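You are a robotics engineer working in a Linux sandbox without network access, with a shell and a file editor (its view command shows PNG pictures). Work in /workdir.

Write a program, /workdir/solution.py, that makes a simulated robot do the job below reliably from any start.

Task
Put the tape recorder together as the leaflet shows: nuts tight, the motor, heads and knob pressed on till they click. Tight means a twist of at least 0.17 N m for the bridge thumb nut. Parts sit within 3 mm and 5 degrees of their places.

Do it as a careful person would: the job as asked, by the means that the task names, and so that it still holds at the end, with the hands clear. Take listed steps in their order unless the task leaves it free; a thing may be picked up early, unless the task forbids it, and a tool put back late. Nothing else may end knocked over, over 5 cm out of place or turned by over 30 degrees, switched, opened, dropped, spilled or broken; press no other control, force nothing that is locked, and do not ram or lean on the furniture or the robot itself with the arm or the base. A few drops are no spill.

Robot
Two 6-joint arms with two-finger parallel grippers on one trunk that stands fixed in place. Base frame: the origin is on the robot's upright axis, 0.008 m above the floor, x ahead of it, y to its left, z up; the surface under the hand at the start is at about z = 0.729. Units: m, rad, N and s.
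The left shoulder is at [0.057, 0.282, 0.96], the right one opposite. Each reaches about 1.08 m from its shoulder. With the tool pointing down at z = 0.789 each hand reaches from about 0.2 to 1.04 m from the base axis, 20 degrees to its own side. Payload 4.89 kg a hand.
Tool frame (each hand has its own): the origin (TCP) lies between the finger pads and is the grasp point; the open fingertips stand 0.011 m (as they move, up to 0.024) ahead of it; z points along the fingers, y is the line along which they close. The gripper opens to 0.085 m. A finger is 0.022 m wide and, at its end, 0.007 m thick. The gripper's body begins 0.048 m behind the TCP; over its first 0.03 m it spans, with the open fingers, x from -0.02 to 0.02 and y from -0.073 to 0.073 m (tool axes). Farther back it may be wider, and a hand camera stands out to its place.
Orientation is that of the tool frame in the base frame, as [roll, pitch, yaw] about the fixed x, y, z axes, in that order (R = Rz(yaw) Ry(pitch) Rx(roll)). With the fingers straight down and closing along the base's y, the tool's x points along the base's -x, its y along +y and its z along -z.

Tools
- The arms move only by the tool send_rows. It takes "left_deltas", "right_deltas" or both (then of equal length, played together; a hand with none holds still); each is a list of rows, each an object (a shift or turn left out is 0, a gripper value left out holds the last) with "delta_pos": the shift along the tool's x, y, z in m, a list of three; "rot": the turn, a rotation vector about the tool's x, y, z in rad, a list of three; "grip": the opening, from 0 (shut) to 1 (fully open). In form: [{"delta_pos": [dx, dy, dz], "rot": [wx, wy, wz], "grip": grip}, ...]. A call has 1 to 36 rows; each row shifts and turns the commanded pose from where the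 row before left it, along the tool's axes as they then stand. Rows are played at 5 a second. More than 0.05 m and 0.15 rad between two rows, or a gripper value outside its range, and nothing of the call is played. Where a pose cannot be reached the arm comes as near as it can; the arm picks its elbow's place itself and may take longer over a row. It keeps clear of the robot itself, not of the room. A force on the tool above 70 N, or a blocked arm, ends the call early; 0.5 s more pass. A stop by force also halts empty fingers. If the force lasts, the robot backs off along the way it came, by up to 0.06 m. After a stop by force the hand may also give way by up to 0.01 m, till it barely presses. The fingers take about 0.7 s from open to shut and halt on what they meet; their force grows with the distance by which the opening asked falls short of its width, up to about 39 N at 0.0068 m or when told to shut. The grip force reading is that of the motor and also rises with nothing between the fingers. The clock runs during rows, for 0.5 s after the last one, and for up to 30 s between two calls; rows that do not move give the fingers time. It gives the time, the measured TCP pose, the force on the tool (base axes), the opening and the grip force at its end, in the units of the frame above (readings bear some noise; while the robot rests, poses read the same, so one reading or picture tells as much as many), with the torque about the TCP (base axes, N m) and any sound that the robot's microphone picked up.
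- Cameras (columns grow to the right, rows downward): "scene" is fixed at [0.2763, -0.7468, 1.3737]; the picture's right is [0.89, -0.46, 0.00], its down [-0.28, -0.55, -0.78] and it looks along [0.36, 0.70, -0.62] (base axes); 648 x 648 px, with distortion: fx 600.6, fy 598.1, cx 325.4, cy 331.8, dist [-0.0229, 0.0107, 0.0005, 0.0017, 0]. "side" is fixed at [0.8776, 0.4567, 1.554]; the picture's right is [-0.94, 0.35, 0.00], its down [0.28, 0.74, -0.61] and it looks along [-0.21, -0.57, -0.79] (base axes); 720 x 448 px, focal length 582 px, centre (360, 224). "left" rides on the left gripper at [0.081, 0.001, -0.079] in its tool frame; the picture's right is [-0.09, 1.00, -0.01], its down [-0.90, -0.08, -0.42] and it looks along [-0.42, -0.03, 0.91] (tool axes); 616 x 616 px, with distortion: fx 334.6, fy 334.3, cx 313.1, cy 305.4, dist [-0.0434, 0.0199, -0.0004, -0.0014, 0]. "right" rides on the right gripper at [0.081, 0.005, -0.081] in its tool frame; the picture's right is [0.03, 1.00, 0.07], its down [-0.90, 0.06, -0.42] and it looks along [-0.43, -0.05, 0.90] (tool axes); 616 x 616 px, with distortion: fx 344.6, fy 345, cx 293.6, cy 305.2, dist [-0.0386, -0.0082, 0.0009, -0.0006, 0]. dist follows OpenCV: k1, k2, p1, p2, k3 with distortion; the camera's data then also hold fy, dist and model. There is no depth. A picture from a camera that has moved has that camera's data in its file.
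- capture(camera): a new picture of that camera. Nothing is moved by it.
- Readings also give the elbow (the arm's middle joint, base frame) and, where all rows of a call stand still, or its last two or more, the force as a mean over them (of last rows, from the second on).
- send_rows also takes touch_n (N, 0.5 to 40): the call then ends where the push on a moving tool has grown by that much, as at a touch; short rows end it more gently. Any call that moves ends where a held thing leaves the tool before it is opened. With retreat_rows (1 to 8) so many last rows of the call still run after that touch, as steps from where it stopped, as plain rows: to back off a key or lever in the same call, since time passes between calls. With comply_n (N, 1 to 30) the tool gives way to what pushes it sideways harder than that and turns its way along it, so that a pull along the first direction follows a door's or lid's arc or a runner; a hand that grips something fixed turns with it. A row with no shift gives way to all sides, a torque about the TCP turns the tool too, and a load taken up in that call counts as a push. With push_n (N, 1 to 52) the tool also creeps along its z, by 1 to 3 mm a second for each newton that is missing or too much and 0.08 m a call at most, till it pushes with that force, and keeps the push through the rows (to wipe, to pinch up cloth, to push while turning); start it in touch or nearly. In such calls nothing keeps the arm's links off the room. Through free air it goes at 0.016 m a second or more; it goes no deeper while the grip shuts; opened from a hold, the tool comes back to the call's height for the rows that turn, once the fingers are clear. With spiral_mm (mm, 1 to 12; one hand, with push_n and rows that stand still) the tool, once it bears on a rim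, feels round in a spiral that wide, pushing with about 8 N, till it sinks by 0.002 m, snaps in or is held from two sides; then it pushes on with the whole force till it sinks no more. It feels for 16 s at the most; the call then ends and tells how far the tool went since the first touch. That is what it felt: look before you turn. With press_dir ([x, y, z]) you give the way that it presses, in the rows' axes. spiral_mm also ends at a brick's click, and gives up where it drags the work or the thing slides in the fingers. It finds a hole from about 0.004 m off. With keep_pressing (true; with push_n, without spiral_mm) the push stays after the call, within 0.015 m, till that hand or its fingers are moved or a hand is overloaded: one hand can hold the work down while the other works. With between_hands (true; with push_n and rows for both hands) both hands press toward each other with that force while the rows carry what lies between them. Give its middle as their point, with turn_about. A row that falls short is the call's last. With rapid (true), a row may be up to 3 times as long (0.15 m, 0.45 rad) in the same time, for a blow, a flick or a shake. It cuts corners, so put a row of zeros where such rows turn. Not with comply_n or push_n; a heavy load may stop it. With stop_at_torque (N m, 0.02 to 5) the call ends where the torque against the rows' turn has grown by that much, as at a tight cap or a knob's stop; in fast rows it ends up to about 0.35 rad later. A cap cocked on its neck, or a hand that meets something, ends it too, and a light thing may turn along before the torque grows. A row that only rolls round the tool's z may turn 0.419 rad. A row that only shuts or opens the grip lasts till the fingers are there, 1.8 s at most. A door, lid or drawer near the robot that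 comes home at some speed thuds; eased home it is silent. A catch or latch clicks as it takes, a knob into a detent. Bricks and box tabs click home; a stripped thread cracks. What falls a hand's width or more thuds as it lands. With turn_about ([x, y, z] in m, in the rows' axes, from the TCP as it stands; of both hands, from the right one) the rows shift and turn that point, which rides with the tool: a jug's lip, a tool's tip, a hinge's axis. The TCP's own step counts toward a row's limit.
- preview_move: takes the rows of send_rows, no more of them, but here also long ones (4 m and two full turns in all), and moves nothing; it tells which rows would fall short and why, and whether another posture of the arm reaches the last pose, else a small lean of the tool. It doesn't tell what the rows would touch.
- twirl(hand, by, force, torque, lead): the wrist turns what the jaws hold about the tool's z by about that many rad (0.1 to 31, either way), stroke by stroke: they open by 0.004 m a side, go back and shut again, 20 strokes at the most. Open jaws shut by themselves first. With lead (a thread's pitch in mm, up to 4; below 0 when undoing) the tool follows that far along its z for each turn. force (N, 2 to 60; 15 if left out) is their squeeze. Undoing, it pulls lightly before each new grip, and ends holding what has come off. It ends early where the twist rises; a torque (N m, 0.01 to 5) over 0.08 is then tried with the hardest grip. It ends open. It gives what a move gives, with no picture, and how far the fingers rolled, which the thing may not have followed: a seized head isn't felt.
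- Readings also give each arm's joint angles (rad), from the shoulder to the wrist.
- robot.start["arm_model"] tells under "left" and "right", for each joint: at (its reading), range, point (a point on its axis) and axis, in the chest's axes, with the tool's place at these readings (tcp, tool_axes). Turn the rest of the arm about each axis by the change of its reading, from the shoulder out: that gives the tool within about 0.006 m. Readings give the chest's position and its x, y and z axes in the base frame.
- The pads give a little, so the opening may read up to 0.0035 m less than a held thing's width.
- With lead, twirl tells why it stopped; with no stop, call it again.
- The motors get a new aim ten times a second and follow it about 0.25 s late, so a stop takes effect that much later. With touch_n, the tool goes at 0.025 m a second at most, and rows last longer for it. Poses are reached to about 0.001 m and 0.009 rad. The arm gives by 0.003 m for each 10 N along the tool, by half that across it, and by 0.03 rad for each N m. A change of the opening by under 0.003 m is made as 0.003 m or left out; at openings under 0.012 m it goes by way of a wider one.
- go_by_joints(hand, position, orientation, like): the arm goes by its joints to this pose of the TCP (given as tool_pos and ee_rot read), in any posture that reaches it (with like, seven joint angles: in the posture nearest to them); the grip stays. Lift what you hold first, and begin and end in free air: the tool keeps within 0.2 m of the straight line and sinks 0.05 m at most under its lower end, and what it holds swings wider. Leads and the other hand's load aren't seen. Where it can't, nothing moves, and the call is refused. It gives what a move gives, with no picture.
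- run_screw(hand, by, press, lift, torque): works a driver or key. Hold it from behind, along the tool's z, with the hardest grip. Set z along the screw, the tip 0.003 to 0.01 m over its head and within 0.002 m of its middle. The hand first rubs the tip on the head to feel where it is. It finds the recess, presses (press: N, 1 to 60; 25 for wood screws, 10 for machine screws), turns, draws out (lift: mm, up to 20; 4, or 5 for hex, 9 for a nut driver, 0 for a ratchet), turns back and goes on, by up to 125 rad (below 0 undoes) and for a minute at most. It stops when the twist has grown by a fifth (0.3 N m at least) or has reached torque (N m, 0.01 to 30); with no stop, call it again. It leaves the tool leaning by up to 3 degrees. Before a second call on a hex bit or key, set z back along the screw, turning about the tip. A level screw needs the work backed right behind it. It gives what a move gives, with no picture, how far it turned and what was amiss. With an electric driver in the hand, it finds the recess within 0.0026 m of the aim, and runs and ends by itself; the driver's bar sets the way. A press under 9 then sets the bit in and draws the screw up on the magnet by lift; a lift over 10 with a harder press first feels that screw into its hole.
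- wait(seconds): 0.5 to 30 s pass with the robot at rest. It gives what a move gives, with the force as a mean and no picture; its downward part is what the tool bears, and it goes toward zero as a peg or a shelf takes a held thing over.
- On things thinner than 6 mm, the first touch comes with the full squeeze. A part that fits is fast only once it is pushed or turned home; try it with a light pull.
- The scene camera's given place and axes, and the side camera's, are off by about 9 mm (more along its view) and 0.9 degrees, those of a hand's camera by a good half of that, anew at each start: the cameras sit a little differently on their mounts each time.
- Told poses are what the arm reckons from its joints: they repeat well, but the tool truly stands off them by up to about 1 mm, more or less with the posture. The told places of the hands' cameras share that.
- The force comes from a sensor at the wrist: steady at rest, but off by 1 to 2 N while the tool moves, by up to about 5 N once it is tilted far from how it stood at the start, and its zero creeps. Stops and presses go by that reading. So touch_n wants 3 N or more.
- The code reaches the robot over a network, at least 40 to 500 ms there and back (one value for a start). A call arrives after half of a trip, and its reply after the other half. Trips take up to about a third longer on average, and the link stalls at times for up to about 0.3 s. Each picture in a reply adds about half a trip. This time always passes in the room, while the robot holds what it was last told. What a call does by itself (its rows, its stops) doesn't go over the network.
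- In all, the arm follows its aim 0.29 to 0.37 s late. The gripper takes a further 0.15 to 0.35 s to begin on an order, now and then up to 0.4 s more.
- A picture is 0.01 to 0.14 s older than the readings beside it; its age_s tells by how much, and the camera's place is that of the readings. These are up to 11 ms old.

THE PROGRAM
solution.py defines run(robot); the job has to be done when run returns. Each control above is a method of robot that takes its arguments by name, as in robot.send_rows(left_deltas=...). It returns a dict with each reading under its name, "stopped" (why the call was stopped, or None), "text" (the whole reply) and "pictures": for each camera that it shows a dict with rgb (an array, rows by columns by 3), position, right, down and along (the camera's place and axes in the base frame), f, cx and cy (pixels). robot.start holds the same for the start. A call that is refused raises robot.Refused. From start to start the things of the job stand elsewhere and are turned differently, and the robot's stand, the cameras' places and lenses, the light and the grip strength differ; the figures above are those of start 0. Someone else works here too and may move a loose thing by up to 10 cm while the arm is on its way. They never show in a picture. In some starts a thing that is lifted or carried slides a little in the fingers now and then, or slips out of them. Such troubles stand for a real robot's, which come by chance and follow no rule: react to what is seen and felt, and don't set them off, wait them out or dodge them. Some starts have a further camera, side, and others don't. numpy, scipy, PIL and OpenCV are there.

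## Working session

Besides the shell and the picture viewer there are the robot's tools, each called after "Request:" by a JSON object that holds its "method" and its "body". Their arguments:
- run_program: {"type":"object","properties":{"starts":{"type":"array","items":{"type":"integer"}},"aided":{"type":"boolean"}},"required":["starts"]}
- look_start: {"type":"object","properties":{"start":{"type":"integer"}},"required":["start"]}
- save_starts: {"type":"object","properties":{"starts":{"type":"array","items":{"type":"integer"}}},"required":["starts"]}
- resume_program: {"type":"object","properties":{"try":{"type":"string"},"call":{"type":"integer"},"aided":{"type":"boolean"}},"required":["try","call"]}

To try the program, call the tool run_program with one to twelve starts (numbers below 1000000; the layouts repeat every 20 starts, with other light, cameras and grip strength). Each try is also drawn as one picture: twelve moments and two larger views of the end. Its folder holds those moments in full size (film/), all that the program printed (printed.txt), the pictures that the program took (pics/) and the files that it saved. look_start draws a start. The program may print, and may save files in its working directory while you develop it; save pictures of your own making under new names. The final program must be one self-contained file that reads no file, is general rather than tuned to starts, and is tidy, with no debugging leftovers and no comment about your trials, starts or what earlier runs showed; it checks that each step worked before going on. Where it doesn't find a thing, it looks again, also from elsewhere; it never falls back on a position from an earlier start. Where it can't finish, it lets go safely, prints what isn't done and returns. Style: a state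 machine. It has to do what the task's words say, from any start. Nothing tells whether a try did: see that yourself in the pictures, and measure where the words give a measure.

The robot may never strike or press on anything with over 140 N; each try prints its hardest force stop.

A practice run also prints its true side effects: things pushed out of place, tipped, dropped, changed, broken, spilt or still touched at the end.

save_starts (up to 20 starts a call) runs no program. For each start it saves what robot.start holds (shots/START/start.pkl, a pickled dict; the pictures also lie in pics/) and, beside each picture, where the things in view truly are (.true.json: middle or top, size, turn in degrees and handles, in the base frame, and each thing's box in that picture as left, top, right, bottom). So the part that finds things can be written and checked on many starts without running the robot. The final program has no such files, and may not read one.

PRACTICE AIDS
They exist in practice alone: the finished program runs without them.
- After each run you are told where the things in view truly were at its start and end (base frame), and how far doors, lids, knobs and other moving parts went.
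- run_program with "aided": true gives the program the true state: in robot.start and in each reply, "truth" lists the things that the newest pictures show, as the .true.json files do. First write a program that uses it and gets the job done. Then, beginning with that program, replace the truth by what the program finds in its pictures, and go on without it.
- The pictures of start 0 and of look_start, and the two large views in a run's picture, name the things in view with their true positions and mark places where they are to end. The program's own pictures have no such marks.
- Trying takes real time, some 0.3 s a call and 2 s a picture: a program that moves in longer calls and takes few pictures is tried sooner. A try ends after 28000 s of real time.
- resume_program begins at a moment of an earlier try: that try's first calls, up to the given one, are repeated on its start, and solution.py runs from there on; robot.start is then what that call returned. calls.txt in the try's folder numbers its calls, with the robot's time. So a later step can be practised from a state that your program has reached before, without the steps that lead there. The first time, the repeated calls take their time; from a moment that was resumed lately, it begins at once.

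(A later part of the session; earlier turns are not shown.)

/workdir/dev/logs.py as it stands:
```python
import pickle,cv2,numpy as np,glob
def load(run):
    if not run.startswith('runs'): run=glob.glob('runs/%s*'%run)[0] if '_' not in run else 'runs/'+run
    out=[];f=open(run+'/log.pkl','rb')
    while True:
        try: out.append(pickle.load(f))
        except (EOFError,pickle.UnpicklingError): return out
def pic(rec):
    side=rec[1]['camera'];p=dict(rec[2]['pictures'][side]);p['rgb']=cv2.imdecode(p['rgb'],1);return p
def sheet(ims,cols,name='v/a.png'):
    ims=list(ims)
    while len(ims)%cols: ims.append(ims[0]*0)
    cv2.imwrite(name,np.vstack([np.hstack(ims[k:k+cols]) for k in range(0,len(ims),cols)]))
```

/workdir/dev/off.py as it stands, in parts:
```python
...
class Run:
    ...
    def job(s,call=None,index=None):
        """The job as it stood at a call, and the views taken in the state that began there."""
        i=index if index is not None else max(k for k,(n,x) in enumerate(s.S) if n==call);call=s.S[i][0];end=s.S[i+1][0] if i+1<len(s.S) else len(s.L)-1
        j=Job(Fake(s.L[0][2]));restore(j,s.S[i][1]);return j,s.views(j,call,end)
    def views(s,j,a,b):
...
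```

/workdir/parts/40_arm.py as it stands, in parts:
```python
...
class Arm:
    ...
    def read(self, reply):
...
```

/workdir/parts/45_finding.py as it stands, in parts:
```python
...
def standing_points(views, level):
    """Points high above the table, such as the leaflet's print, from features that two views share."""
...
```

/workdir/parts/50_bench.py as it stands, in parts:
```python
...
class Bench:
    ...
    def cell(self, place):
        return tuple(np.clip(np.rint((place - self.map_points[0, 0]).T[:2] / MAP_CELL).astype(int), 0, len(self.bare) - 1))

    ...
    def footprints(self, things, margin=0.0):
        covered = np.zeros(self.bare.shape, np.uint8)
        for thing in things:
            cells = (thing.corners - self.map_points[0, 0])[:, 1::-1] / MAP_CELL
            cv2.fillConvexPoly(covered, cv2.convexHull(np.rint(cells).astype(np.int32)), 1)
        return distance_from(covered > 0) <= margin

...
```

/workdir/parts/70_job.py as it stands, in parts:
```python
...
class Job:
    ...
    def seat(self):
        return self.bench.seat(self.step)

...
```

Request:
{"method": "run_program", "body": {"starts": [100,101,102,105,106,108,112,114,115,116,118], "aided": true}}

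```text
start 100: the program ran to its end; ended at 2069 s after 888 calls; force stops 0; side effects: none; picture: runs/019_start100/film.png
truly, at the start (base frame, m): tape recorder case middle [0.676, -0.161, 0.762], turned -93.0 degrees; capstan flywheel middle [0.513, 0.063, 0.749], turned -39.0 degrees; idler wheel middle [0.606, -0.342, 0.735], turned -169.0 degrees; reel platter middle [0.591, 0.211, 0.737], turned -2.0 degrees; reel platter middle [0.503, -0.004, 0.737], turned 64.0 degrees; head bridge middle [0.794, 0.11, 0.738], turned 4.0 degrees; pinch roller middle [0.498, -0.397, 0.735], turned -3.0 degrees; tape guide middle [0.486, -0.158, 0.736], turned 28.0 degrees; tape guide middle [0.562, -0.231, 0.736], turned 146.0 degrees; full tape reel middle [0.804, -0.006, 0.735], turned -10.0 degrees; empty tape reel middle [0.615, 0.019, 0.735], turned 39.0 degrees; tape motor middle [0.673, 0.205, 0.743], turned 108.0 degrees; bridge thumb nut middle [0.584, 0.155, 0.736], turned -109.0 degrees; bridge thumb nut middle [0.52, -0.23, 0.736], turned 69.0 degrees; erase head middle [0.812, -0.318, 0.735], turned 160.0 degrees; play head middle [0.615, 0.095, 0.735], turned 7.0 degrees
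truly, at the end (base frame, m): tape recorder case middle [0.675, -0.162, 0.762], turned -93.0 degrees; capstan flywheel middle [0.648, -0.192, 0.78], turned -81.0 degrees; idler wheel middle [0.664, -0.155, 0.767], turned -93.0 degrees; reel platter middle [0.711, -0.21, 0.769], turned -28.0 degrees; reel platter middle [0.716, -0.118, 0.769], turned 51.0 degrees; head bridge middle [0.639, -0.16, 0.786], turned -93.0 degrees; pinch roller middle [0.636, -0.192, 0.788], turned -4.0 degrees; tape guide middle [0.648, -0.213, 0.788], turned 93.0 degrees; tape guide middle [0.653, -0.113, 0.788], turned -127.0 degrees; full tape reel middle [0.715, -0.118, 0.783], turned -13.0 degrees; empty tape reel middle [0.71, -0.21, 0.783], turned 6.0 degrees; tape motor middle [0.672, -0.136, 0.756], turned 86.0 degrees; bridge thumb nut middle [0.634, -0.226, 0.789], turned 141.0 degrees; bridge thumb nut middle [0.641, -0.093, 0.789], turned -119.0 degrees; erase head middle [0.648, -0.135, 0.791], turned 87.0 degrees; play head middle [0.646, -0.161, 0.79], turned -93.0 degrees
left 0 t2069

start 101: the program ran to its end; ended at 2028 s after 1035 calls; force stops 0; side effects: none; picture: runs/019_start101/film.png
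truly, at the start (base frame, m): tape recorder case middle [0.636, 0.173, 0.778], turned -77.0 degrees; capstan flywheel middle [0.724, 0.495, 0.763], turned 103.0 degrees; idler wheel middle [0.5, -0.103, 0.749], turned -115.0 degrees; reel platter middle [0.509, 0.018, 0.752], turned 124.0 degrees; reel platter middle [0.636, 0.387, 0.752], turned 92.0 degrees; head bridge middle [0.482, 0.148, 0.762], turned -76.0 degrees; pinch roller middle [0.453, 0.016, 0.749], turned -81.0 degrees; tape guide middle [0.786, 0.066, 0.75], turned 140.0 degrees; tape guide middle [0.579, 0.358, 0.75], turned 102.0 degrees; full tape reel middle [0.599, -0.117, 0.749], turned 10.0 degrees; empty tape reel middle [0.811, -0.031, 0.749], turned 127.0 degrees; tape motor middle [0.636, 0.447, 0.758], turned 46.0 degrees; bridge thumb nut middle [0.707, -0.003, 0.75], turned 81.0 degrees; bridge thumb nut middle [0.49, 0.328, 0.75], turned 95.0 degrees; erase head middle [0.398, 0.266, 0.749], turned 177.0 degrees; play head middle [0.754, 0.042, 0.749], turned -178.0 degrees
truly, at the end (base frame, m): tape recorder case middle [0.635, 0.172, 0.778], turned -77.0 degrees; capstan flywheel middle [0.618, 0.134, 0.796], turned 22.0 degrees; idler wheel middle [0.622, 0.176, 0.783], turned -51.0 degrees; reel platter middle [0.686, 0.134, 0.785], turned 137.0 degrees; reel platter middle [0.664, 0.229, 0.785], turned 73.0 degrees; head bridge middle [0.599, 0.164, 0.803], turned -77.0 degrees; pinch roller middle [0.605, 0.132, 0.804], turned -44.0 degrees; tape guide middle [0.623, 0.114, 0.805], turned 99.0 degrees; tape guide middle [0.6, 0.216, 0.805], turned 22.0 degrees; full tape reel middle [0.664, 0.229, 0.799], turned 37.0 degrees; empty tape reel middle [0.686, 0.134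, 0.799], turned 171.0 degrees; tape motor middle [0.625, 0.198, 0.771], turned -146.0 degrees; bridge thumb nut middle [0.613, 0.095, 0.805], turned -126.0 degrees; bridge thumb nut middle [0.581, 0.232, 0.805], turned 165.0 degrees; erase head middle [0.601, 0.193, 0.807], turned -78.0 degrees; play head middle [0.606, 0.166, 0.807], turned 102.0 degrees
left 0 t2028 motor:CHECK>PRESS play head:INSERT>RECOVER empty reel:GRASP>INSPECT full reel:GRASP>INSPECT full reel:INSPECT>HUNT knob:CHECK>PRESS

start 102: the program ran to its end; ended at 1732 s after 888 calls; force stops 0; side effects: none; picture: runs/019_start102/film.png
truly, at the start (base frame, m): tape recorder case middle [0.653, 0.117, 0.774], turned -75.0 degrees; capstan flywheel middle [0.727, 0.399, 0.759], turned 121.0 degrees; idler wheel middle [0.636, -0.242, 0.745], turned -154.0 degrees; reel platter middle [0.657, 0.375, 0.748], turned -166.0 degrees; reel platter middle [0.518, -0.117, 0.748], turned 172.0 degrees; head bridge middle [0.508, 0.011, 0.758], turned -74.0 degrees; pinch roller middle [0.634, 0.254, 0.745], turned 23.0 degrees; tape guide middle [0.604, -0.27, 0.746], turned 166.0 degrees; tape guide middle [0.611, 0.309, 0.746], turned -52.0 degrees; full tape reel middle [0.812, 0.063, 0.745], turned 0.0 degrees; empty tape reel middle [0.789, -0.081, 0.745], turned 62.0 degrees; tape motor middle [0.726, 0.311, 0.754], turned 40.0 degrees; bridge thumb nut middle [0.458, -0.025, 0.746], turned -31.0 degrees; bridge thumb nut middle [0.667, -0.094, 0.746], turned -37.0 degrees; erase head middle [0.514, -0.207, 0.745], turned 147.0 degrees; play head middle [0.725, -0.234, 0.745], turned 4.0 degrees
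truly, at the end (base frame, m): tape recorder case middle [0.652, 0.117, 0.774], turned -75.0 degrees; capstan flywheel middle [0.636, 0.079, 0.792], turned 56.0 degrees; idler wheel middle [0.64, 0.119, 0.778], turned -73.0 degrees; reel platter middle [0.679, 0.173, 0.78], turned 179.0 degrees; reel platter middle [0.703, 0.08, 0.78], turned -173.0 degrees; head bridge middle [0.617, 0.108, 0.799], turned -75.0 degrees; pinch roller middle [0.624, 0.076, 0.8], turned 79.0 degrees; tape guide middle [0.643, 0.059, 0.8], turned -116.0 degrees; tape guide middle [0.616, 0.159, 0.8], turned -161.0 degrees; full tape reel middle [0.678, 0.173, 0.795], turned 5.0 degrees; empty tape reel middle [0.703, 0.08, 0.795], turned 77.0 degrees; tape motor middle [0.641, 0.141, 0.766], turned -15.0 degrees; bridge thumb nut middle [0.597, 0.174, 0.801], turned 100.0 degrees; bridge thumb nut middle [0.632, 0.04, 0.801], turned -171.0 degrees; erase head middle [0.617, 0.136, 0.802], turned 105.0 degrees; play head middle [0.624, 0.11, 0.803], turned 105.0 degrees
left 0 t1732 motor:CHECK>PRESS

start 105: the program ran to its end; ended at 1817 s after 945 calls; force stops 0; side effects: none; picture: runs/019_start105/film.png
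truly, at the start (base frame, m): tape recorder case middle [0.819, -0.041, 0.765], turned -97.0 degrees; capstan flywheel middle [0.888, 0.121, 0.751], turned 80.0 degrees; idler wheel middle [0.872, -0.361, 0.737], turned 53.0 degrees; reel platter middle [0.809, -0.206, 0.74], turned 89.0 degrees; reel platter middle [0.878, 0.215, 0.74], turned 53.0 degrees; head bridge middle [0.622, 0.02, 0.747], turned -89.0 degrees; pinch roller middle [0.677, -0.302, 0.738], turned 99.0 degrees; tape guide middle [0.649, -0.206, 0.738], turned 176.0 degrees; tape guide middle [0.785, -0.319, 0.738], turned -100.0 degrees; full tape reel middle [0.69, 0.21, 0.737], turned 5.0 degrees; empty tape reel middle [0.723, -0.384, 0.737], turned 11.0 degrees; tape motor middle [0.758, 0.133, 0.746], turned -96.0 degrees; bridge thumb nut middle [0.808, 0.17, 0.739], turned -86.0 degrees; bridge thumb nut middle [0.612, -0.267, 0.739], turned -29.0 degrees; erase head middle [0.589, -0.292, 0.738], turned 33.0 degrees; play head middle [0.637, 0.219, 0.738], turned 23.0 degrees
truly, at the end (base frame, m): tape recorder case middle [0.819, -0.041, 0.765], turned -97.0 degrees; capstan flywheel middle [0.79, -0.069, 0.783], turned 73.0 degrees; idler wheel middle [0.808, -0.034, 0.77], turned 127.0 degrees; reel platter middle [0.863, 0.0, 0.772], turned 72.0 degrees; reel platter middle [0.851, -0.092, 0.772], turned 26.0 degrees; head bridge middle [0.784, -0.036, 0.789], turned -98.0 degrees; pinch roller middle [0.779, -0.068, 0.791], turned 85.0 degrees; tape guide middle [0.802, 0.01, 0.791], turned -127.0 degrees; tape guide middle [0.789, -0.089, 0.791], turned -44.0 degrees; full tape reel middle [0.863, 0.0, 0.786], turned -2.0 degrees; empty tape reel middle [0.851, -0.092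, 0.786], turned 46.0 degrees; tape motor middle [0.818, -0.015, 0.758], turned -107.0 degrees; bridge thumb nut middle [0.79, 0.03, 0.792], turned -23.0 degrees; bridge thumb nut middle [0.773, -0.102, 0.792], turned 56.0 degrees; erase head middle [0.794, -0.012, 0.793], turned 82.0 degrees; play head middle [0.791, -0.037, 0.793], turned 82.0 degrees
left 0 t1817 motor:CHECK>PRESS knob:CHECK>PRESS

start 106: the program ran to its end; ended at 843 s after 420 calls; force stops 0; side effects: none; picture: runs/019_start106/film.png
truly, at the start (base frame, m): tape recorder case middle [0.759, 0.235, 0.772], turned -71.0 degrees; capstan flywheel middle [0.809, 0.527, 0.757], turned 106.0 degrees; idler wheel middle [0.68, 0.008, 0.743], turned -90.0 degrees; reel platter middle [0.609, -0.073, 0.746], turned 143.0 degrees; reel platter middle [0.675, 0.067, 0.746], turned -32.0 degrees; head bridge middle [0.57, 0.185, 0.756], turned -79.0 degrees; pinch roller middle [0.65, 0.381, 0.743], turned 11.0 degrees; tape guide middle [0.612, 0.402, 0.744], turned 64.0 degrees; tape guide middle [0.756, 0.502, 0.744], turned 126.0 degrees; full tape reel middle [0.76, 0.052, 0.743], turned 149.0 degrees; empty tape reel middle [0.901, 0.015, 0.743], turned 81.0 degrees; tape motor middle [0.523, 0.307, 0.752], turned -125.0 degrees; bridge thumb nut middle [0.66, -0.068, 0.744], turned 110.0 degrees; bridge thumb nut middle [0.561, -0.121, 0.744], turned -22.0 degrees; erase head middle [0.575, 0.502, 0.743], turned 52.0 degrees; play head middle [0.677, 0.503, 0.743], turned 141.0 degrees
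truly, at the end (base frame, m): tape recorder case middle [0.759, 0.235, 0.772], turned -71.0 degrees; capstan flywheel middle [0.746, 0.195, 0.791], turned 35.0 degrees; idler wheel middle [0.746, 0.237, 0.777], turned -145.0 degrees; reel platter middle [0.609, -0.073, 0.746], turned 143.0 degrees; reel platter middle [0.781, 0.294, 0.779], turned -24.0 degrees; head bridge middle [0.57, 0.185, 0.756], turned -79.0 degrees; pinch roller middle [0.65, 0.381, 0.743], turned 11.0 degrees; tape guide middle [0.612, 0.402, 0.744], turned 64.0 degrees; tape guide middle [0.756, 0.502, 0.744], turned 126.0 degrees; full tape reel middle [0.76, 0.052, 0.743], turned 149.0 degrees; empty tape reel middle [0.901, 0.015, 0.743], turned 81.0 degrees; tape motor middle [0.746, 0.259, 0.765], turned 132.0 degrees; bridge thumb nut middle [0.66, -0.068, 0.744], turned 110.0 degrees; bridge thumb nut middle [0.561, -0.121, 0.744], turned -22.0 degrees; erase head middle [0.575, 0.502, 0.743], turned 52.0 degrees; play head middle [0.677, 0.503, 0.743], turned 141.0 degrees
Not fitted: platter, bridge, thumb nut, thumb nut, play head, erase head, tape guide, tape guide, pinch roller, empty reel, full reel, knob
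left 12 t843 motor:CHECK>PRESS platter:INSPECT>INSPECT*20

start 108: the program ran to its end; ended at 1908 s after 1012 calls; force stops 0; side effects: none; picture: runs/019_start108/film.png
truly, at the start (base frame, m): tape recorder case middle [0.679, -0.028, 0.78], turned 173.0 degrees; capstan flywheel middle [0.564, 0.168, 0.765], turned 58.0 degrees; idler wheel middle [0.483, 0.085, 0.751], turned -71.0 degrees; reel platter middle [0.511, 0.235, 0.754], turned -128.0 degrees; reel platter middle [0.752, -0.253, 0.754], turned -170.0 degrees; head bridge middle [0.491, -0.095, 0.764], turned -76.0 degrees; pinch roller middle [0.722, -0.378, 0.751], turned 78.0 degrees; tape guide middle [0.545, -0.253, 0.752], turned -82.0 degrees; tape guide middle [0.77, -0.39, 0.752], turned 75.0 degrees; full tape reel middle [0.672, -0.263, 0.751], turned 100.0 degrees; empty tape reel middle [0.663, -0.397, 0.751], turned -95.0 degrees; tape motor middle [0.685, 0.25, 0.76], turned 49.0 degrees; bridge thumb nut middle [0.689, 0.13, 0.752], turned -64.0 degrees; bridge thumb nut middle [0.453, 0.2, 0.752], turned 162.0 degrees; erase head middle [0.721, 0.074, 0.751], turned -143.0 degrees; play head middle [0.795, -0.268, 0.751], turned 94.0 degrees
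truly, at the end (base frame, m): tape recorder case middle [0.679, -0.027, 0.78], turned 173.0 degrees; capstan flywheel middle [0.65, 0.002, 0.798], turned 23.0 degrees; idler wheel middle [0.687, -0.016, 0.784], turned -79.0 degrees; reel platter middle [0.722, -0.072, 0.786], turned -145.0 degrees; reel platter middle [0.626, -0.061, 0.786], turned -148.0 degrees; head bridge middle [0.684, 0.009, 0.805], turned 173.0 degrees; pinch roller middle [0.652, 0.015, 0.806], turned 161.0 degrees; tape guide middle [0.732, -0.009, 0.806], turned -92.0 degrees; tape guide middle [0.63, 0.004, 0.806], turned 42.0 degrees; full tape reel middle [0.722, -0.073, 0.801], turned 113.0 degrees; empty tape reel middle [0.626, -0.061, 0.801], turned -56.0 degrees; tape motor middle [0.706, -0.026, 0.772], turned 166.0 degrees; bridge thumb nut middle [0.752, 0.003, 0.807], turned 65.0 degrees; bridge thumb nut middle [0.615, 0.02, 0.807], turned -100.0 degrees; erase head middle [0.71, -0.002, 0.808], turned 173.0 degrees; play head middle [0.683, 0.002, 0.808], turned 173.0 degrees
left 0 t1908 motor:SET_DOWN>HUNT(slip) platter:GRASP>INSPECT platter:INSPECT>HUNT erase head:CHECK>PRESS*2

start 112: the program ran to its end; ended at 1857 s after 907 calls; force stops 0; side effects: none; picture: runs/019_start112/film.png
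truly, at the start (base frame, m): tape recorder case middle [0.715, -0.001, 0.777], turned -99.0 degrees; capstan flywheel middle [0.693, 0.318, 0.762], turned -12.0 degrees; idler wheel middle [0.697, 0.208, 0.747], turned -155.0 degrees; reel platter middle [0.593, -0.18, 0.75], turned 106.0 degrees; reel platter middle [0.84, 0.154, 0.75], turned 8.0 degrees; head bridge middle [0.573, -0.039, 0.76], turned 90.0 degrees; pinch roller middle [0.509, -0.304, 0.747], turned 117.0 degrees; tape guide middle [0.627, -0.223, 0.748], turned 78.0 degrees; tape guide middle [0.489, -0.072, 0.748], turned 134.0 degrees; full tape reel middle [0.539, -0.234, 0.747], turned 161.0 degrees; empty tape reel middle [0.739, -0.182, 0.747], turned 123.0 degrees; tape motor middle [0.867, 0.299, 0.756], turned 23.0 degrees; bridge thumb nut middle [0.479, 0.043, 0.747], turned -19.0 degrees; bridge thumb nut middle [0.55, 0.238, 0.748], turned 111.0 degrees; erase head middle [0.868, -0.2, 0.747], turned -64.0 degrees; play head middle [0.834, -0.06, 0.747], turned 85.0 degrees
truly, at the end (base frame, m): tape recorder case middle [0.714, -0.001, 0.777], turned -99.0 degrees; capstan flywheel middle [0.682, -0.031, 0.797], turned -1.0 degrees; idler wheel middle [0.703, 0.007, 0.783], turned -84.0 degrees; reel platter middle [0.749, -0.059, 0.785], turned 117.0 degrees; reel platter middle [0.765, 0.043, 0.785], turned -11.0 degrees; head bridge middle [0.675, 0.006, 0.804], turned -99.0 degrees; pinch roller middle [0.669, -0.029, 0.806], turned 98.0 degrees; tape guide middle [0.679, -0.053, 0.806], turned 129.0 degrees; tape guide middle [0.697, 0.056, 0.806], turned 57.0 degrees; full tape reel middle [0.765, 0.043, 0.8], turned 171.0 degrees; empty tape reel middle [0.748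, -0.058, 0.8], turned 84.0 degrees; tape motor middle [0.714, 0.028, 0.77], turned 1.0 degrees; bridge thumb nut middle [0.685, 0.078, 0.807], turned -21.0 degrees; bridge thumb nut middle [0.662, -0.068, 0.807], turned 91.0 degrees; erase head middle [0.688, 0.033, 0.808], turned 81.0 degrees; play head middle [0.683, 0.005, 0.808], turned 81.0 degrees
left 0 t1857 motor:CHECK>PRESS

start 114: the program ran to its end; ended at 1756 s after 870 calls; force stops 0; side effects: none; picture: runs/019_start114/film.png
truly, at the start (base frame, m): tape recorder case middle [0.843, -0.082, 0.768], turned -21.0 degrees; capstan flywheel middle [0.879, 0.161, 0.753], turned -133.0 degrees; idler wheel middle [0.689, 0.146, 0.738], turned 87.0 degrees; reel platter middle [0.88, -0.312, 0.741], turned -48.0 degrees; reel platter middle [0.605, -0.324, 0.741], turned 22.0 degrees; head bridge middle [0.673, -0.083, 0.751], turned -109.0 degrees; pinch roller middle [0.589, -0.151, 0.739], turned 113.0 degrees; tape guide middle [0.81, -0.224, 0.739], turned 177.0 degrees; tape guide middle [0.62, -0.254, 0.739], turned 177.0 degrees; full tape reel middle [0.771, -0.315, 0.738], turned -158.0 degrees; empty tape reel middle [0.791, 0.223, 0.738], turned 95.0 degrees; tape motor middle [0.704, 0.08, 0.747], turned -149.0 degrees; bridge thumb nut middle [0.563, -0.39, 0.74], turned -36.0 degrees; bridge thumb nut middle [0.638, -0.199, 0.74], turned -45.0 degrees; erase head middle [0.805, 0.087, 0.739], turned 168.0 degrees; play head middle [0.688, 0.235, 0.739], turned 31.0 degrees
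truly, at the end (base frame, m): tape recorder case middle [0.843, -0.082, 0.768], turned -21.0 degrees; capstan flywheel middle [0.865, -0.118, 0.787], turned -142.0 degrees; idler wheel middle [0.833, -0.091, 0.773], turned 11.0 degrees; reel platter middle [0.811, -0.026, 0.775], turned -35.0 degrees; reel platter middle [0.904, -0.061, 0.775], turned 42.0 degrees; head bridge middle [0.83, -0.118, 0.794], turned -21.0 degrees; pinch roller middle [0.861, -0.13, 0.795], turned 164.0 degrees; tape guide middle [0.786, -0.088, 0.796], turned 130.0 degrees; tape guide middle [0.886, -0.126, 0.796], turned -177.0 degrees; full tape reel middle [0.811, -0.026, 0.79], turned -134.0 degrees; empty tape reel middle [0.904, -0.061, 0.79], turned 64.0 degrees; tape motor middle [0.815, -0.076, 0.761], turned 89.0 degrees; bridge thumb nut middle [0.895, -0.145, 0.796], turned -178.0 degrees; bridge thumb nut middle [0.762, -0.094, 0.796], turned -140.0 degrees; erase head middle [0.807, -0.101, 0.797], turned -21.0 degrees; play head middle [0.833, -0.111, 0.797], turned -21.0 degrees
left 0 t1756

start 115: the program ran to its end; ended at 1978 s after 909 calls; force stops 0; side effects: none; picture: runs/019_start115/film.png
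truly, at the start (base frame, m): tape recorder case middle [0.712, 0.052, 0.769], turned -87.0 degrees; capstan flywheel middle [0.709, 0.418, 0.754], turned 82.0 degrees; idler wheel middle [0.492, -0.057, 0.738], turned 96.0 degrees; reel platter middle [0.488, 0.116, 0.741], turned -90.0 degrees; reel platter middle [0.712, -0.124, 0.741], turned -59.0 degrees; head bridge middle [0.555, -0.077, 0.747], turned 95.0 degrees; pinch roller middle [0.437, 0.368, 0.739], turned 141.0 degrees; tape guide middle [0.561, -0.208, 0.739], turned -178.0 degrees; tape guide middle [0.84, -0.199, 0.739], turned 91.0 degrees; full tape reel middle [0.643, -0.216, 0.738], turned -46.0 degrees; empty tape reel middle [0.575, 0.337, 0.738], turned -158.0 degrees; tape motor middle [0.708, 0.3, 0.748], turned 52.0 degrees; bridge thumb nut middle [0.485, 0.21, 0.74], turned 66.0 degrees; bridge thumb nut middle [0.75, 0.233, 0.74], turned -114.0 degrees; erase head middle [0.648, -0.134, 0.739], turned 22.0 degrees; play head middle [0.864, -0.232, 0.739], turned 50.0 degrees
truly, at the end (base frame, m): tape recorder case middle [0.712, 0.053, 0.769], turned -88.0 degrees; capstan flywheel middle [0.686, 0.016, 0.789], turned 20.0 degrees; idler wheel middle [0.699, 0.059, 0.774], turned 34.0 degrees; reel platter middle [0.757, 0.003, 0.776], turned -88.0 degrees; reel platter middle [0.752, 0.106, 0.776], turned -87.0 degrees; head bridge middle [0.672, 0.052, 0.796], turned -88.0 degrees; pinch roller middle [0.672, 0.017, 0.797], turned 117.0 degrees; tape guide middle [0.683, 0.106, 0.798], turned -115.0 degrees; tape guide middle [0.688, -0.005, 0.798], turned 139.0 degrees; full tape reel middle [0.753, 0.106, 0.792], turned -24.0 degrees; empty tape reel middle [0.757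, 0.003, 0.792], turned 175.0 degrees; tape motor middle [0.706, 0.081, 0.762], turned 81.0 degrees; bridge thumb nut middle [0.673, -0.023, 0.798], turned -27.0 degrees; bridge thumb nut middle [0.667, 0.125, 0.798], turned 109.0 degrees; erase head middle [0.679, 0.081, 0.8], turned 93.0 degrees; play head middle [0.68, 0.052, 0.8], turned 92.0 degrees
left 0 t1978

start 116: the program ran to its end; ended at 1840 s after 932 calls; force stops 0; side effects: none; picture: runs/019_start116/film.png
truly, at the start (base frame, m): tape recorder case middle [0.779, -0.058, 0.769], turned -85.0 degrees; capstan flywheel middle [0.795, 0.18, 0.755], turned -36.0 degrees; idler wheel middle [0.609, 0.175, 0.74], turned 83.0 degrees; reel platter middle [0.631, -0.325, 0.743], turned -159.0 degrees; reel platter middle [0.788, -0.302, 0.743], turned -95.0 degrees; head bridge middle [0.561, -0.084, 0.752], turned 122.0 degrees; pinch roller middle [0.703, 0.128, 0.741], turned -179.0 degrees; tape guide middle [0.641, -0.108, 0.741], turned -148.0 degrees; tape guide middle [0.554, -0.171, 0.741], turned 134.0 degrees; full tape reel middle [0.995, 0.152, 0.74], turned -93.0 degrees; empty tape reel middle [0.551, -0.401, 0.74], turned 76.0 degrees; tape motor middle [0.569, 0.058, 0.749], turned -98.0 degrees; bridge thumb nut middle [0.801, -0.194, 0.742], turned 104.0 degrees; bridge thumb nut middle [0.772, -0.354, 0.742], turned 77.0 degrees; erase head middle [0.69, 0.198, 0.741], turned -97.0 degrees; play head middle [0.81, -0.244, 0.741], turned 57.0 degrees
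truly, at the end (base frame, m): tape recorder case middle [0.778, -0.059, 0.769], turned -85.0 degrees; capstan flywheel middle [0.756, -0.094, 0.788], turned -91.0 degrees; idler wheel middle [0.766, -0.053, 0.774], turned -1.0 degrees; reel platter middle [0.822, -0.103, 0.776], turned -144.0 degrees; reel platter middle [0.813, -0.007, 0.776], turned -82.0 degrees; head bridge middle [0.741, -0.061, 0.794], turned -85.0 degrees; pinch roller middle [0.743, -0.094, 0.796], turned -169.0 degrees; tape guide middle [0.749, -0.011, 0.796], turned -62.0 degrees; tape guide middle [0.759, -0.114, 0.796], turned -164.0 degrees; full tape reel middle [0.813, -0.007, 0.79], turned -68.0 degrees; empty tape reel middle [0.822, -0.103, 0.79], turned 101.0 degrees; tape motor middle [0.771, -0.032, 0.762], turned 77.0 degrees; bridge thumb nut middle [0.733, 0.007, 0.797], turned -5.0 degrees; bridge thumb nut middle [0.746, -0.131, 0.797], turned 110.0 degrees; erase head middle [0.746, -0.034, 0.798], turned -85.0 degrees; play head middle [0.749, -0.06, 0.799], turned -85.0 degrees
left 0 t1840 motor:CHECK>PRESS knob:CHECK>PRESS

start 118: the program ran to its end; ended at 1896 s after 992 calls; force stops 0; side effects: none; picture: runs/019_start118/film.png
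truly, at the start (base frame, m): tape recorder case middle [0.73, -0.068, 0.77], turned -114.0 degrees; capstan flywheel middle [0.965, 0.133, 0.756], turned 94.0 degrees; idler wheel middle [0.718, -0.266, 0.743], turned -96.0 degrees; reel platter middle [0.596, -0.302, 0.745], turned 30.0 degrees; reel platter middle [0.626, -0.201, 0.745], turned -172.0 degrees; head bridge middle [0.571, -0.1, 0.755], turned -105.0 degrees; pinch roller middle [0.65, 0.234, 0.743], turned -166.0 degrees; tape guide middle [0.573, 0.178, 0.743], turned 135.0 degrees; tape guide middle [0.612, -0.262, 0.743], turned 75.0 degrees; full tape reel middle [0.805, -0.316, 0.743], turned -57.0 degrees; empty tape reel middle [0.719, -0.351, 0.743], turned -111.0 degrees; tape motor middle [0.695, 0.133, 0.751], turned -22.0 degrees; bridge thumb nut middle [0.48, -0.141, 0.742], turned -118.0 degrees; bridge thumb nut middle [0.55, 0.013, 0.744], turned -134.0 degrees; erase head middle [0.824, -0.224, 0.743], turned -29.0 degrees; play head middle [0.883, 0.181, 0.743], turned 25.0 degrees
truly, at the end (base frame, m): tape recorder case middle [0.73, -0.069, 0.77], turned -114.0 degrees; capstan flywheel middle [0.695, -0.088, 0.788], turned 86.0 degrees; idler wheel middle [0.722, -0.059, 0.775], turned -50.0 degrees; reel platter middle [0.747, -0.126, 0.777], turned 36.0 degrees; reel platter middle [0.784, -0.042, 0.777], turned 174.0 degrees; head bridge middle [0.697, -0.054, 0.794], turned -113.0 degrees; pinch roller middle [0.684, -0.083, 0.796], turned 163.0 degrees; tape guide middle [0.727, -0.014, 0.796], turned -139.0 degrees; tape guide middle [0.688, -0.106, 0.796], turned 118.0 degrees; full tape reel middle [0.783, -0.042, 0.791], turned -40.0 degrees; empty tape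 reel middle [0.746, -0.126, 0.791], turned -92.0 degrees; tape motor middle [0.736, -0.043, 0.764], turned 60.0 degrees; bridge thumb nut middle [0.668, -0.115, 0.797], turned -51.0 degrees; bridge thumb nut middle [0.722, 0.008, 0.797], turned 11.0 degrees; erase head middle [0.714, -0.033, 0.798], turned -113.0 degrees; play head middle [0.704, -0.057, 0.798], turned -113.0 degrees
left 0 t1896 motor:CHECK>PRESS thumb nut:GRASP>RECOVER thumb nut:RECOVER>INSPECT play head:INSERT>RECOVER
```

```bash
cd /workdir && grep -m2 -B1 "INSPECT>INSPECT" runs/019_start106/trace.txt | cut -c1-220; for r in 101 118; do echo; grep -B4 "INSERT>RECOVER" runs/019_start$r/trace.txt | cut -c1-300; done; echo; grep -E "erase head (AIM|INSERT|CHECK|PRESS)" runs/019_start108/trace.txt | cut -c1-330; echo; grep -B1 -A4 "nut GRASP>RECOVER" runs/019_start118/trace.txt | cut -c1-260;  grep -E -B1 "reel GRASP>INSP" runs/019_start101/trace.txt | cut -c1-260
```

```text
258 t473 platter CHOOSE>INSPECT: 
258 t487 platter INSPECT>INSPECT: loc s0.67 (-0.8 0.1 0.4) tilt 0 turn 0; plan inf 3s TRUE (0.7 -0.1 0.9) t0 y0
266 t506 platter INSPECT>INSPECT: loc s0.67 (0.1 -0.2 -0.4) tilt 0 turn 0; plan inf 3s TRUE (0.6 0.1 1.3) t0 y0

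578 t1210 play head GRASP>AIM: fit play (-0.1 -0.3 0.0) <0.0 0.1 2.1>; s0.58 TRUE (0.5 0.9 8.0) t0 y179
586 t1225 play head AIM>INSERT: case (-0.3 -0.4 -0.2) 0.3 s0.50 ; case (0.2 -0.0 -0.1) -0.1 s0.58 ; fit brid (0.1 0.3 0.3) <0.3 0.0 -0.1>; held s0.35 (0.1 -0.0 0.0) TRUE (-0.2 0.2 -0.2) t2 y-179
596 t1236 play head INSERT>AIM: settle1 (0.4 -0.5 0.3); sink 9.1T; push15 dz-0.1 F[-4.  2. 14.]; push22 dz-0.1 F[-6.  3. 23.]; push30 dz-0.5 F[-7.  3. 29.] TRUE (1.8 -0.8 -0.2) t2 y-179
603 t1249 play head AIM>INSERT: case (-0.2 0.1 -0.1) 0.1 s0.50 ; case (0.4 0.0 0.1) -0.1 s0.59 ; fit brid (0.0 -0.0 0.1) <0.1 -0.0 0.0>; held s0.33 (-0.3 0.0 -0.0) TRUE (0.3 0.3 0.3) t1 y179
612 t1260 play head INSERT>RECOVER: settle1 (0.3 -0.3 -0.2); sink 8.7T; push15 dz0.0 F[-2. -0. 16.]; push22 dz-0.1 F[-4.  0. 22.]; push30 dz-0.1 F[-6.  1. 29.] TRUE (-0.7 0.3 -1.7) t2 y-179

600 t1226 play head GRASP>AIM: fit play (0.3 0.1 -0.0) <-0.0 0.0 1.8>; s0.67 TRUE (0.3 1.5 7.7) t0 y0
608 t1240 play head AIM>INSERT: case (-1.5 -0.4 -0.5) 0.1 s0.60 ; case (0.7 -0.2 0.1) -0.2 s0.65 ; fit brid (-0.2 -0.1 0.4) <0.3 -0.1 0.1>; held s0.44 (0.7 0.0 0.1) TRUE (0.7 0.5 0.2) t1 y0
617 t1251 play head INSERT>AIM: settle1 (-0.1 -0.6 -0.0); sink 8.7T; push15 dz-0.1 F[-4.  2. 16.]; push22 dz-0.2 F[-5.  3. 23.]; push30 dz-0.2 F[-7.  5. 30.] TRUE (0.7 -0.5 -1.8) t1 y0
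624 t1264 play head AIM>INSERT: case (-0.1 0.0 -0.0) 0.0 s0.62 ; case (0.2 -0.1 0.0) -0.0 s0.67 ; fit brid (0.1 0.0 0.0) <0.2 0.1 0.0>; held s0.45 (-0.4 0.0 -0.0) TRUE (0.8 0.6 1.0) t1 y0
633 t1274 play head INSERT>RECOVER: settle1 (-0.5 -0.1 -0.5); sink 8.4T; push15 dz0.0 F[-3.  2. 16.]; push22 dz-0.3 F[-6.  1. 23.]; push30 dz-0.2 F[-8.  3. 31.] TRUE (0.8 0.6 -2.0) t0 y0

705 t1400 erase head AIM>INSERT: case (0.2 -0.0 0.1) 0.0 s0.66 ; case (-0.2 0.0 0.0) -0.0 s0.66 ; fit brid (-0.0 0.0 -0.1) <0.0 0.1 -0.0>; held s0.42 (0.2 0.0 0.0) TRUE (-0.2 1.2 0.3) t0 y179
714 t1413 erase head INSERT>AIM: settle3 (-0.1 0.6 -0.6); sink 8.2T; push15 dz-0.1 F[-5. -2. 15.]; push22 dz0.0 F[-7. -3. 22.]; push30 dz-0.1 F[-9. -4. 30.] TRUE (-0.2 2.2 -0.7) t1 y179
723 t1426 erase head AIM>INSERT: case (0.2 -0.0 0.3) -0.0 s0.67 ; case (-0.2 0.0 -0.0) 0.0 s0.64 ; fit brid (0.0 -0.0 -0.1) <0.1 -0.0 -0.0>; held s0.39 (-0.0 0.0 0.0) TRUE (-0.4 0.8 0.2) t0 y-179
732 t1439 erase head INSERT>CHECK: settle3 (0.9 -0.2 -0.2); sink 7.9T; push15 dz-0.4 F[-5. -1. 15.]; push22 dz-0.1 F[-7. -3. 22.]; push30 dz0.0 F[-9. -3. 30.] TRUE (-0.4 0.4 1.5) t1 y179
741 t1450 erase head CHECK>PRESS: case (-0.1 0.0 -0.5) -0.1 s0.63 ; fit eras (0.6 0.0 -0.6) <0.6 -0.0 -0.4>; s0.56 TRUE (-0.6 0.6 1.2) t1 y0
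749 t1466 erase head PRESS>CHECK: sink 4.0T; push15 dz-0.2 F[-5. -2. 14.]; push25 dz-0.1 F[-7. -4. 26.]; push35 dz-0.1 F[-10.  -5.  36.]; push50 dz-0.2 F[-13.  -7.  51.] TRUE (-0.6 0.6 0.2) t1 y0
758 t1477 erase head CHECK>PRESS: case (-0.1 0.0 0.2) 0.1 s0.65 ; fit eras (0.4 0.2 0.3) <-0.5 0.1 0.3>; s0.54 TRUE (-0.3 0.5 0.6) t1 y0
766 t1491 erase head PRESS>CHECK: sink 4.2T; push15 dz-0.1 F[-4. -1. 14.]; push25 dz-0.1 F[-7. -3. 24.]; HEARD snap; push35 dz-6.3 F[-14.  -5.  34.] CLICK TRUE (-0.3 0.5 -5.4) t0 y0
774 t1501 erase head CHECK>CHOOSE: case (0.1 0.2 0.1) -0.1 s0.59 ; fit eras (0.4 -0.2 -0.3) <-0.4 -0.4 0.6>; s0.47

332 t566 thumb nut INSPECT>GRASP: loc s0.51 (0.4 0.6 -0.1) tilt 1 turn 0; plan 0.1 right seat g0.0 lean 1>0 0s TRUE (-0.3 0.4 0.1) t0 y0
340 t578 thumb nut GRASP>RECOVER: fit thum (0.2 0.3 -0.0) <0.0 -0.0 -0.0>; s0.54 TRUE (-0.0 0.3 0.1) t0 y0
346 t580 thumb nut RECOVER>INSPECT:  TRUE (-0.0 0.3 0.1) t0 y0
347 t590 thumb nut INSPECT>GRASP: loc s0.50 (0.2 -0.1 0.0) tilt 0 turn 40; plan 0.1 right seat g0.0 lean 0>0 0s TRUE (-0.2 0.4 0.1) t0 y0
355 t607 thumb nut GRASP>AIM: fit thum (0.3 0.2 -0.0) <0.0 -0.0 -0.0>; s0.53 TRUE (-2.0 -0.8 8.1) t1 y0
363 t620 thumb nut AIM>INSERT: case (0.2 0.3 -0.3) 0.1 s0.51 ; case (-0.2 -0.2 0.2) -0.1 s0.58 ; held s0.47 (0.3 -0.2 2.3) TRUE (-1.2 -1.6 2.8) t1 y0
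854 t1707 empty reel INSPECT>GRASP: loc s0.40 (0.2 -0.0 -0.7) tilt 1 turn 1; plan 0.0 left seat g0.0 lean 1>0 0s TRUE (-0.4 -0.1 0.8) t0 y0
862 t1719 empty reel GRASP>INSPECT: fit empt (0.2 -0.0 0.0) <-0.1 0.0 0.0>; s0.11 TRUE (-0.4 -0.1 0.8) t0 y0
--
904 t1800 full reel INSPECT>GRASP: loc s0.59 (-0.1 0.1 0.2) tilt 0 turn 1; plan 0.4 right seat g0.0 lean 0>0 0s TRUE (-0.2 -0.0 0.7) t0 y0
914 t1813 full reel GRASP>INSPECT: fit full (0.1 -0.3 0.0) <-0.0 0.0 0.0>; s0.00 TRUE (-64.2 40.0 0.7) t0 y0
```

```bash
cd /workdir && for k in "head" "knob" "motor" "nut"; do echo $k; grep -hE "$k INSERT>" runs/01[789]*/trace.txt | sed -E 's/.*settle[0-9] \([^)]*\); //; s/ F\[[^]]*\]//g; s/ TRUE.*//; s/HEARD snap; //; s/sink //; s/push//g; s/ dz//g; s/ CLICK/!/' | sort | tr '\n' '|'; echo; done | cut -c1-2200; cat > /tmp/a.py <<'E'
exec(open('dev/off.py').read())
np.set_printoptions(precision=3)
R=Run('019_start106');j,V=R.job(266);P=j.planner;b=j.bench
print(j.seat[:3,3],P.seat_costs,len(b.boards),b.boards.min(0),b.boards.max(0))
m=np.dstack([b.bare*150,b.mat*150,b.footprints(b.things)*255]).astype(np.uint8);m[b.cell(b.boards)]=255;m=cv2.resize(m[::-1,::-1],(616,616),interpolation=0)
W=R.views(j,0,70)
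p=standing_points(W[-14:],b.level)
for q in p: c=b.cell(q);cv2.circle(m,(int(616-c[1]*616/281),int(616-c[0]*616/281)),1,(0,0,255),-1)
sheet([m,W[0].raw[::-1,::-1,::-1]],2)
E
python /tmp/a.py
```

```text
head
11.1T; sink 11.1T; sink 10.2T; spiral10-0.8; sink 7.3T; 15-0.9; 22-4.6!|5.8T; 15-3.7!|5.8T; 15-3.9!|5.8T; 15-3.9!|6.0T; 15-4.4!|6.1T; 15-0.4; 22-4.3!|6.3T; 15-4.3!|6.4T; 15-4.2!|6.5T; 15-3.7!|6.6T; 15-3.7!|6.7T; 15-1.1; 22-3.6!|6.7T; 15-4.1!|6.8T; 15-1.4; 22-3.8!|7.0T; 15-0.8; 22-4.3!|7.3T; 15-1.2; 22-4.7!|7.6T; 15-1.3; 22-4.6!|7.7T; 15-1.2; 22-0.7; 30-3.7!|7.7T; 15-1.7; 22-4.2!|7.7T; 15-1.9; 22-4.3!|7.9T; 15-0.1; 22-0.2; 30-6.0!|7.9T; 15-0.4; 22-0.1; 300.0|7.9T; 15-0.6; 22-1.2; 30-4.2!|7.9T; 15-1.2; 22-0.9; 30-4.2!|8.1T; 15-0.2; 22-0.3; 30-6.0!|8.1T; 150.0; 22-2.2; 30-4.4!|8.2T; 15-0.1; 220.0; 30-0.1|8.2T; 15-0.2; 22-2.0; 30-4.9!|8.2T; 15-0.2; 22-5.7!|8.3T; 15-2.5; 22-3.7!|8.4T; 150.0; 22-0.3; 30-0.2|8.5T; 15-0.9; 22-1.1; 30-3.8!|8.7T; 15-0.1; 22-0.2; 30-0.2|8.7T; 150.0; 22-0.1; 30-0.1|8.7T; 150.0; 220.0; 30-0.1|8.8T; 15-1.0; 22-1.4; 30-4.1!|8.9T; 15-0.3; 22-2.5; 30-4.3!|9.0T; 15-2.8; 22-3.6!|9.1T; 15-0.1; 22-0.1; 30-0.5|9.1T; 15-0.1; 22-1.8; 30-4.7!|9.1T; 15-0.4; 22-2.5; 30-4.1!|9.2T; 15-2.8; 22-4.5!|9.3T; 15-0.1; 22-3.0; 30-4.2!|9.3T; sink 9.4T; sink 9.2T; spiral10-0.4; sink 8.5T; 15-1.1; 22-0.8; 30-3.7!|9.5T; sink 9.4T; sink 9.4T; spiral10-0.4; sink 9.0T; 15-1.6; 22-0.7; 30-4.0!|9.6T; 15-1.8; 22-1.1; 30-4.5!|9.6T; sink 9.4T; sink 9.5T; spiral10-0.4; sink 8.6T; 15-0.2; 22-1.7; 30-4.0!|
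knob
3.0; 15-0.2; 22-0.6; 30-4.8|3.2; 15-0.2; 22-0.1; 30-2.6!|3.5T; 15-0.2; 22-0.4; 30-5.2!|3.6; 15-0.1; 22-2.2; 30-5.3|3.7; 15-0.2; 22-0.1; 30-4.3|3.7T; 15-0.2; 22-0.1; 30-2.9!|3.7T; 15-0.2; 22-1.3!|3.7T; 15-1.1!|3.8; 15-0.1; 22-1.1!|4.0; 15-0.1; 22-0.8!|4.0T; 15-1.1!|4.2T; 15-0.2; 22-0.2; 30-4.4|4.2T; 15-0.3; 22-0.1; 30-4.0!|4.3; 15-0.1; 22-0.1; 30-4.5!|4.3; 15-0.1; 22-0.2; 30-4.0|4.4T; 15-0.3; 22-1.3!|4.4T; 15-0.4; 22-1.1!|4.5T; 15-1.4!|5.2T; 15-0.3; 22-1.2!|
motor
2.5; 15-0.1; 22-0.4; 30-5.0|2.5T; 15-0.2; 22-1.2; 30-2.3!|2.7T; 15-0.2; 22-0.2; 30-0.4|2.9; 15-0.1; 22-0.1; 30-0.4|2.9; 15-0.1; 22-0.5; 30-0.7|21.1T; sink 2.7; 15-0.1; 22-0.2; 30-0.2|22.5T; sink 3.1; 15-0.1; 22-0.1; 30-2.4!|3.1; 15-0.1; 22-1.1; 30-0.3|3.1T; 15-0.2; 22-0.1; 30-1.5!|3.2; 15-0.1; 22-1.3; 30-0.4|3.2T; 15-0.2; 22-1.1!|3.3; 15-0.2; 22-1.5; 30-1.0!|3.4; 15-0.1; 22-0.1; 30-1.2|3.4; 15-0.2; 22-0.9!|3.4T; 15-0.3; 22-1.7; 30-0.9!|3.4T; 15-0.4; 22-0.6; 30-0.7|3.5; 15-0.3; 22-1.2!|3.5T; 15-0.1; 22-0.4; 30-0.5|3.5T; 15-0.2; 22-0.9; 30-1.3!|3.8; 15-0.1; 22-0.2; 30-2.0!|3.9T; 15-0.2; 22-0.2; 30-1.8|3.9T; 15-0.3; 22-0.6; 30-2.5!|7.0T; 15-0.4; 22-1.6; 30-5.1!|
nut
10.0T; sink 9.9T; sink 9.9T|10.4T; sink 10.4T; sink 10.3T|6.0T|6.2T|6.7T|6.7T|7.2T|7.2T|7.3T|7.3T|7.3T|7.4T|7.4T|7.5T|7.6T|7.6T|7.7T|7.7T|7.8T|7.8T|7.9T|8.0T|8.2T|8.2T|8.2T|8.2T|8.3T|8.3T|8.3T|8.3T|8.4T|8.4T|8.7T|8.8T|8.8T|9.1T|9.3T|9.4T|9.4T|9.4T; sink 7.7T|9.5T; sink 9.5T; sink 9.5T; spiral10-0.3; sink 9.2T|9.6T|
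[0.813 0.201 0.769] {<__main__.Arm object at 0x7f42e7740c20>: np.float64(inf), <__main__.Arm object at 0x7f42e79ab250>: np.float64(inf)} 6300 [ 0.769 -0.476  0.736] [1.127 0.854 1.018]
```

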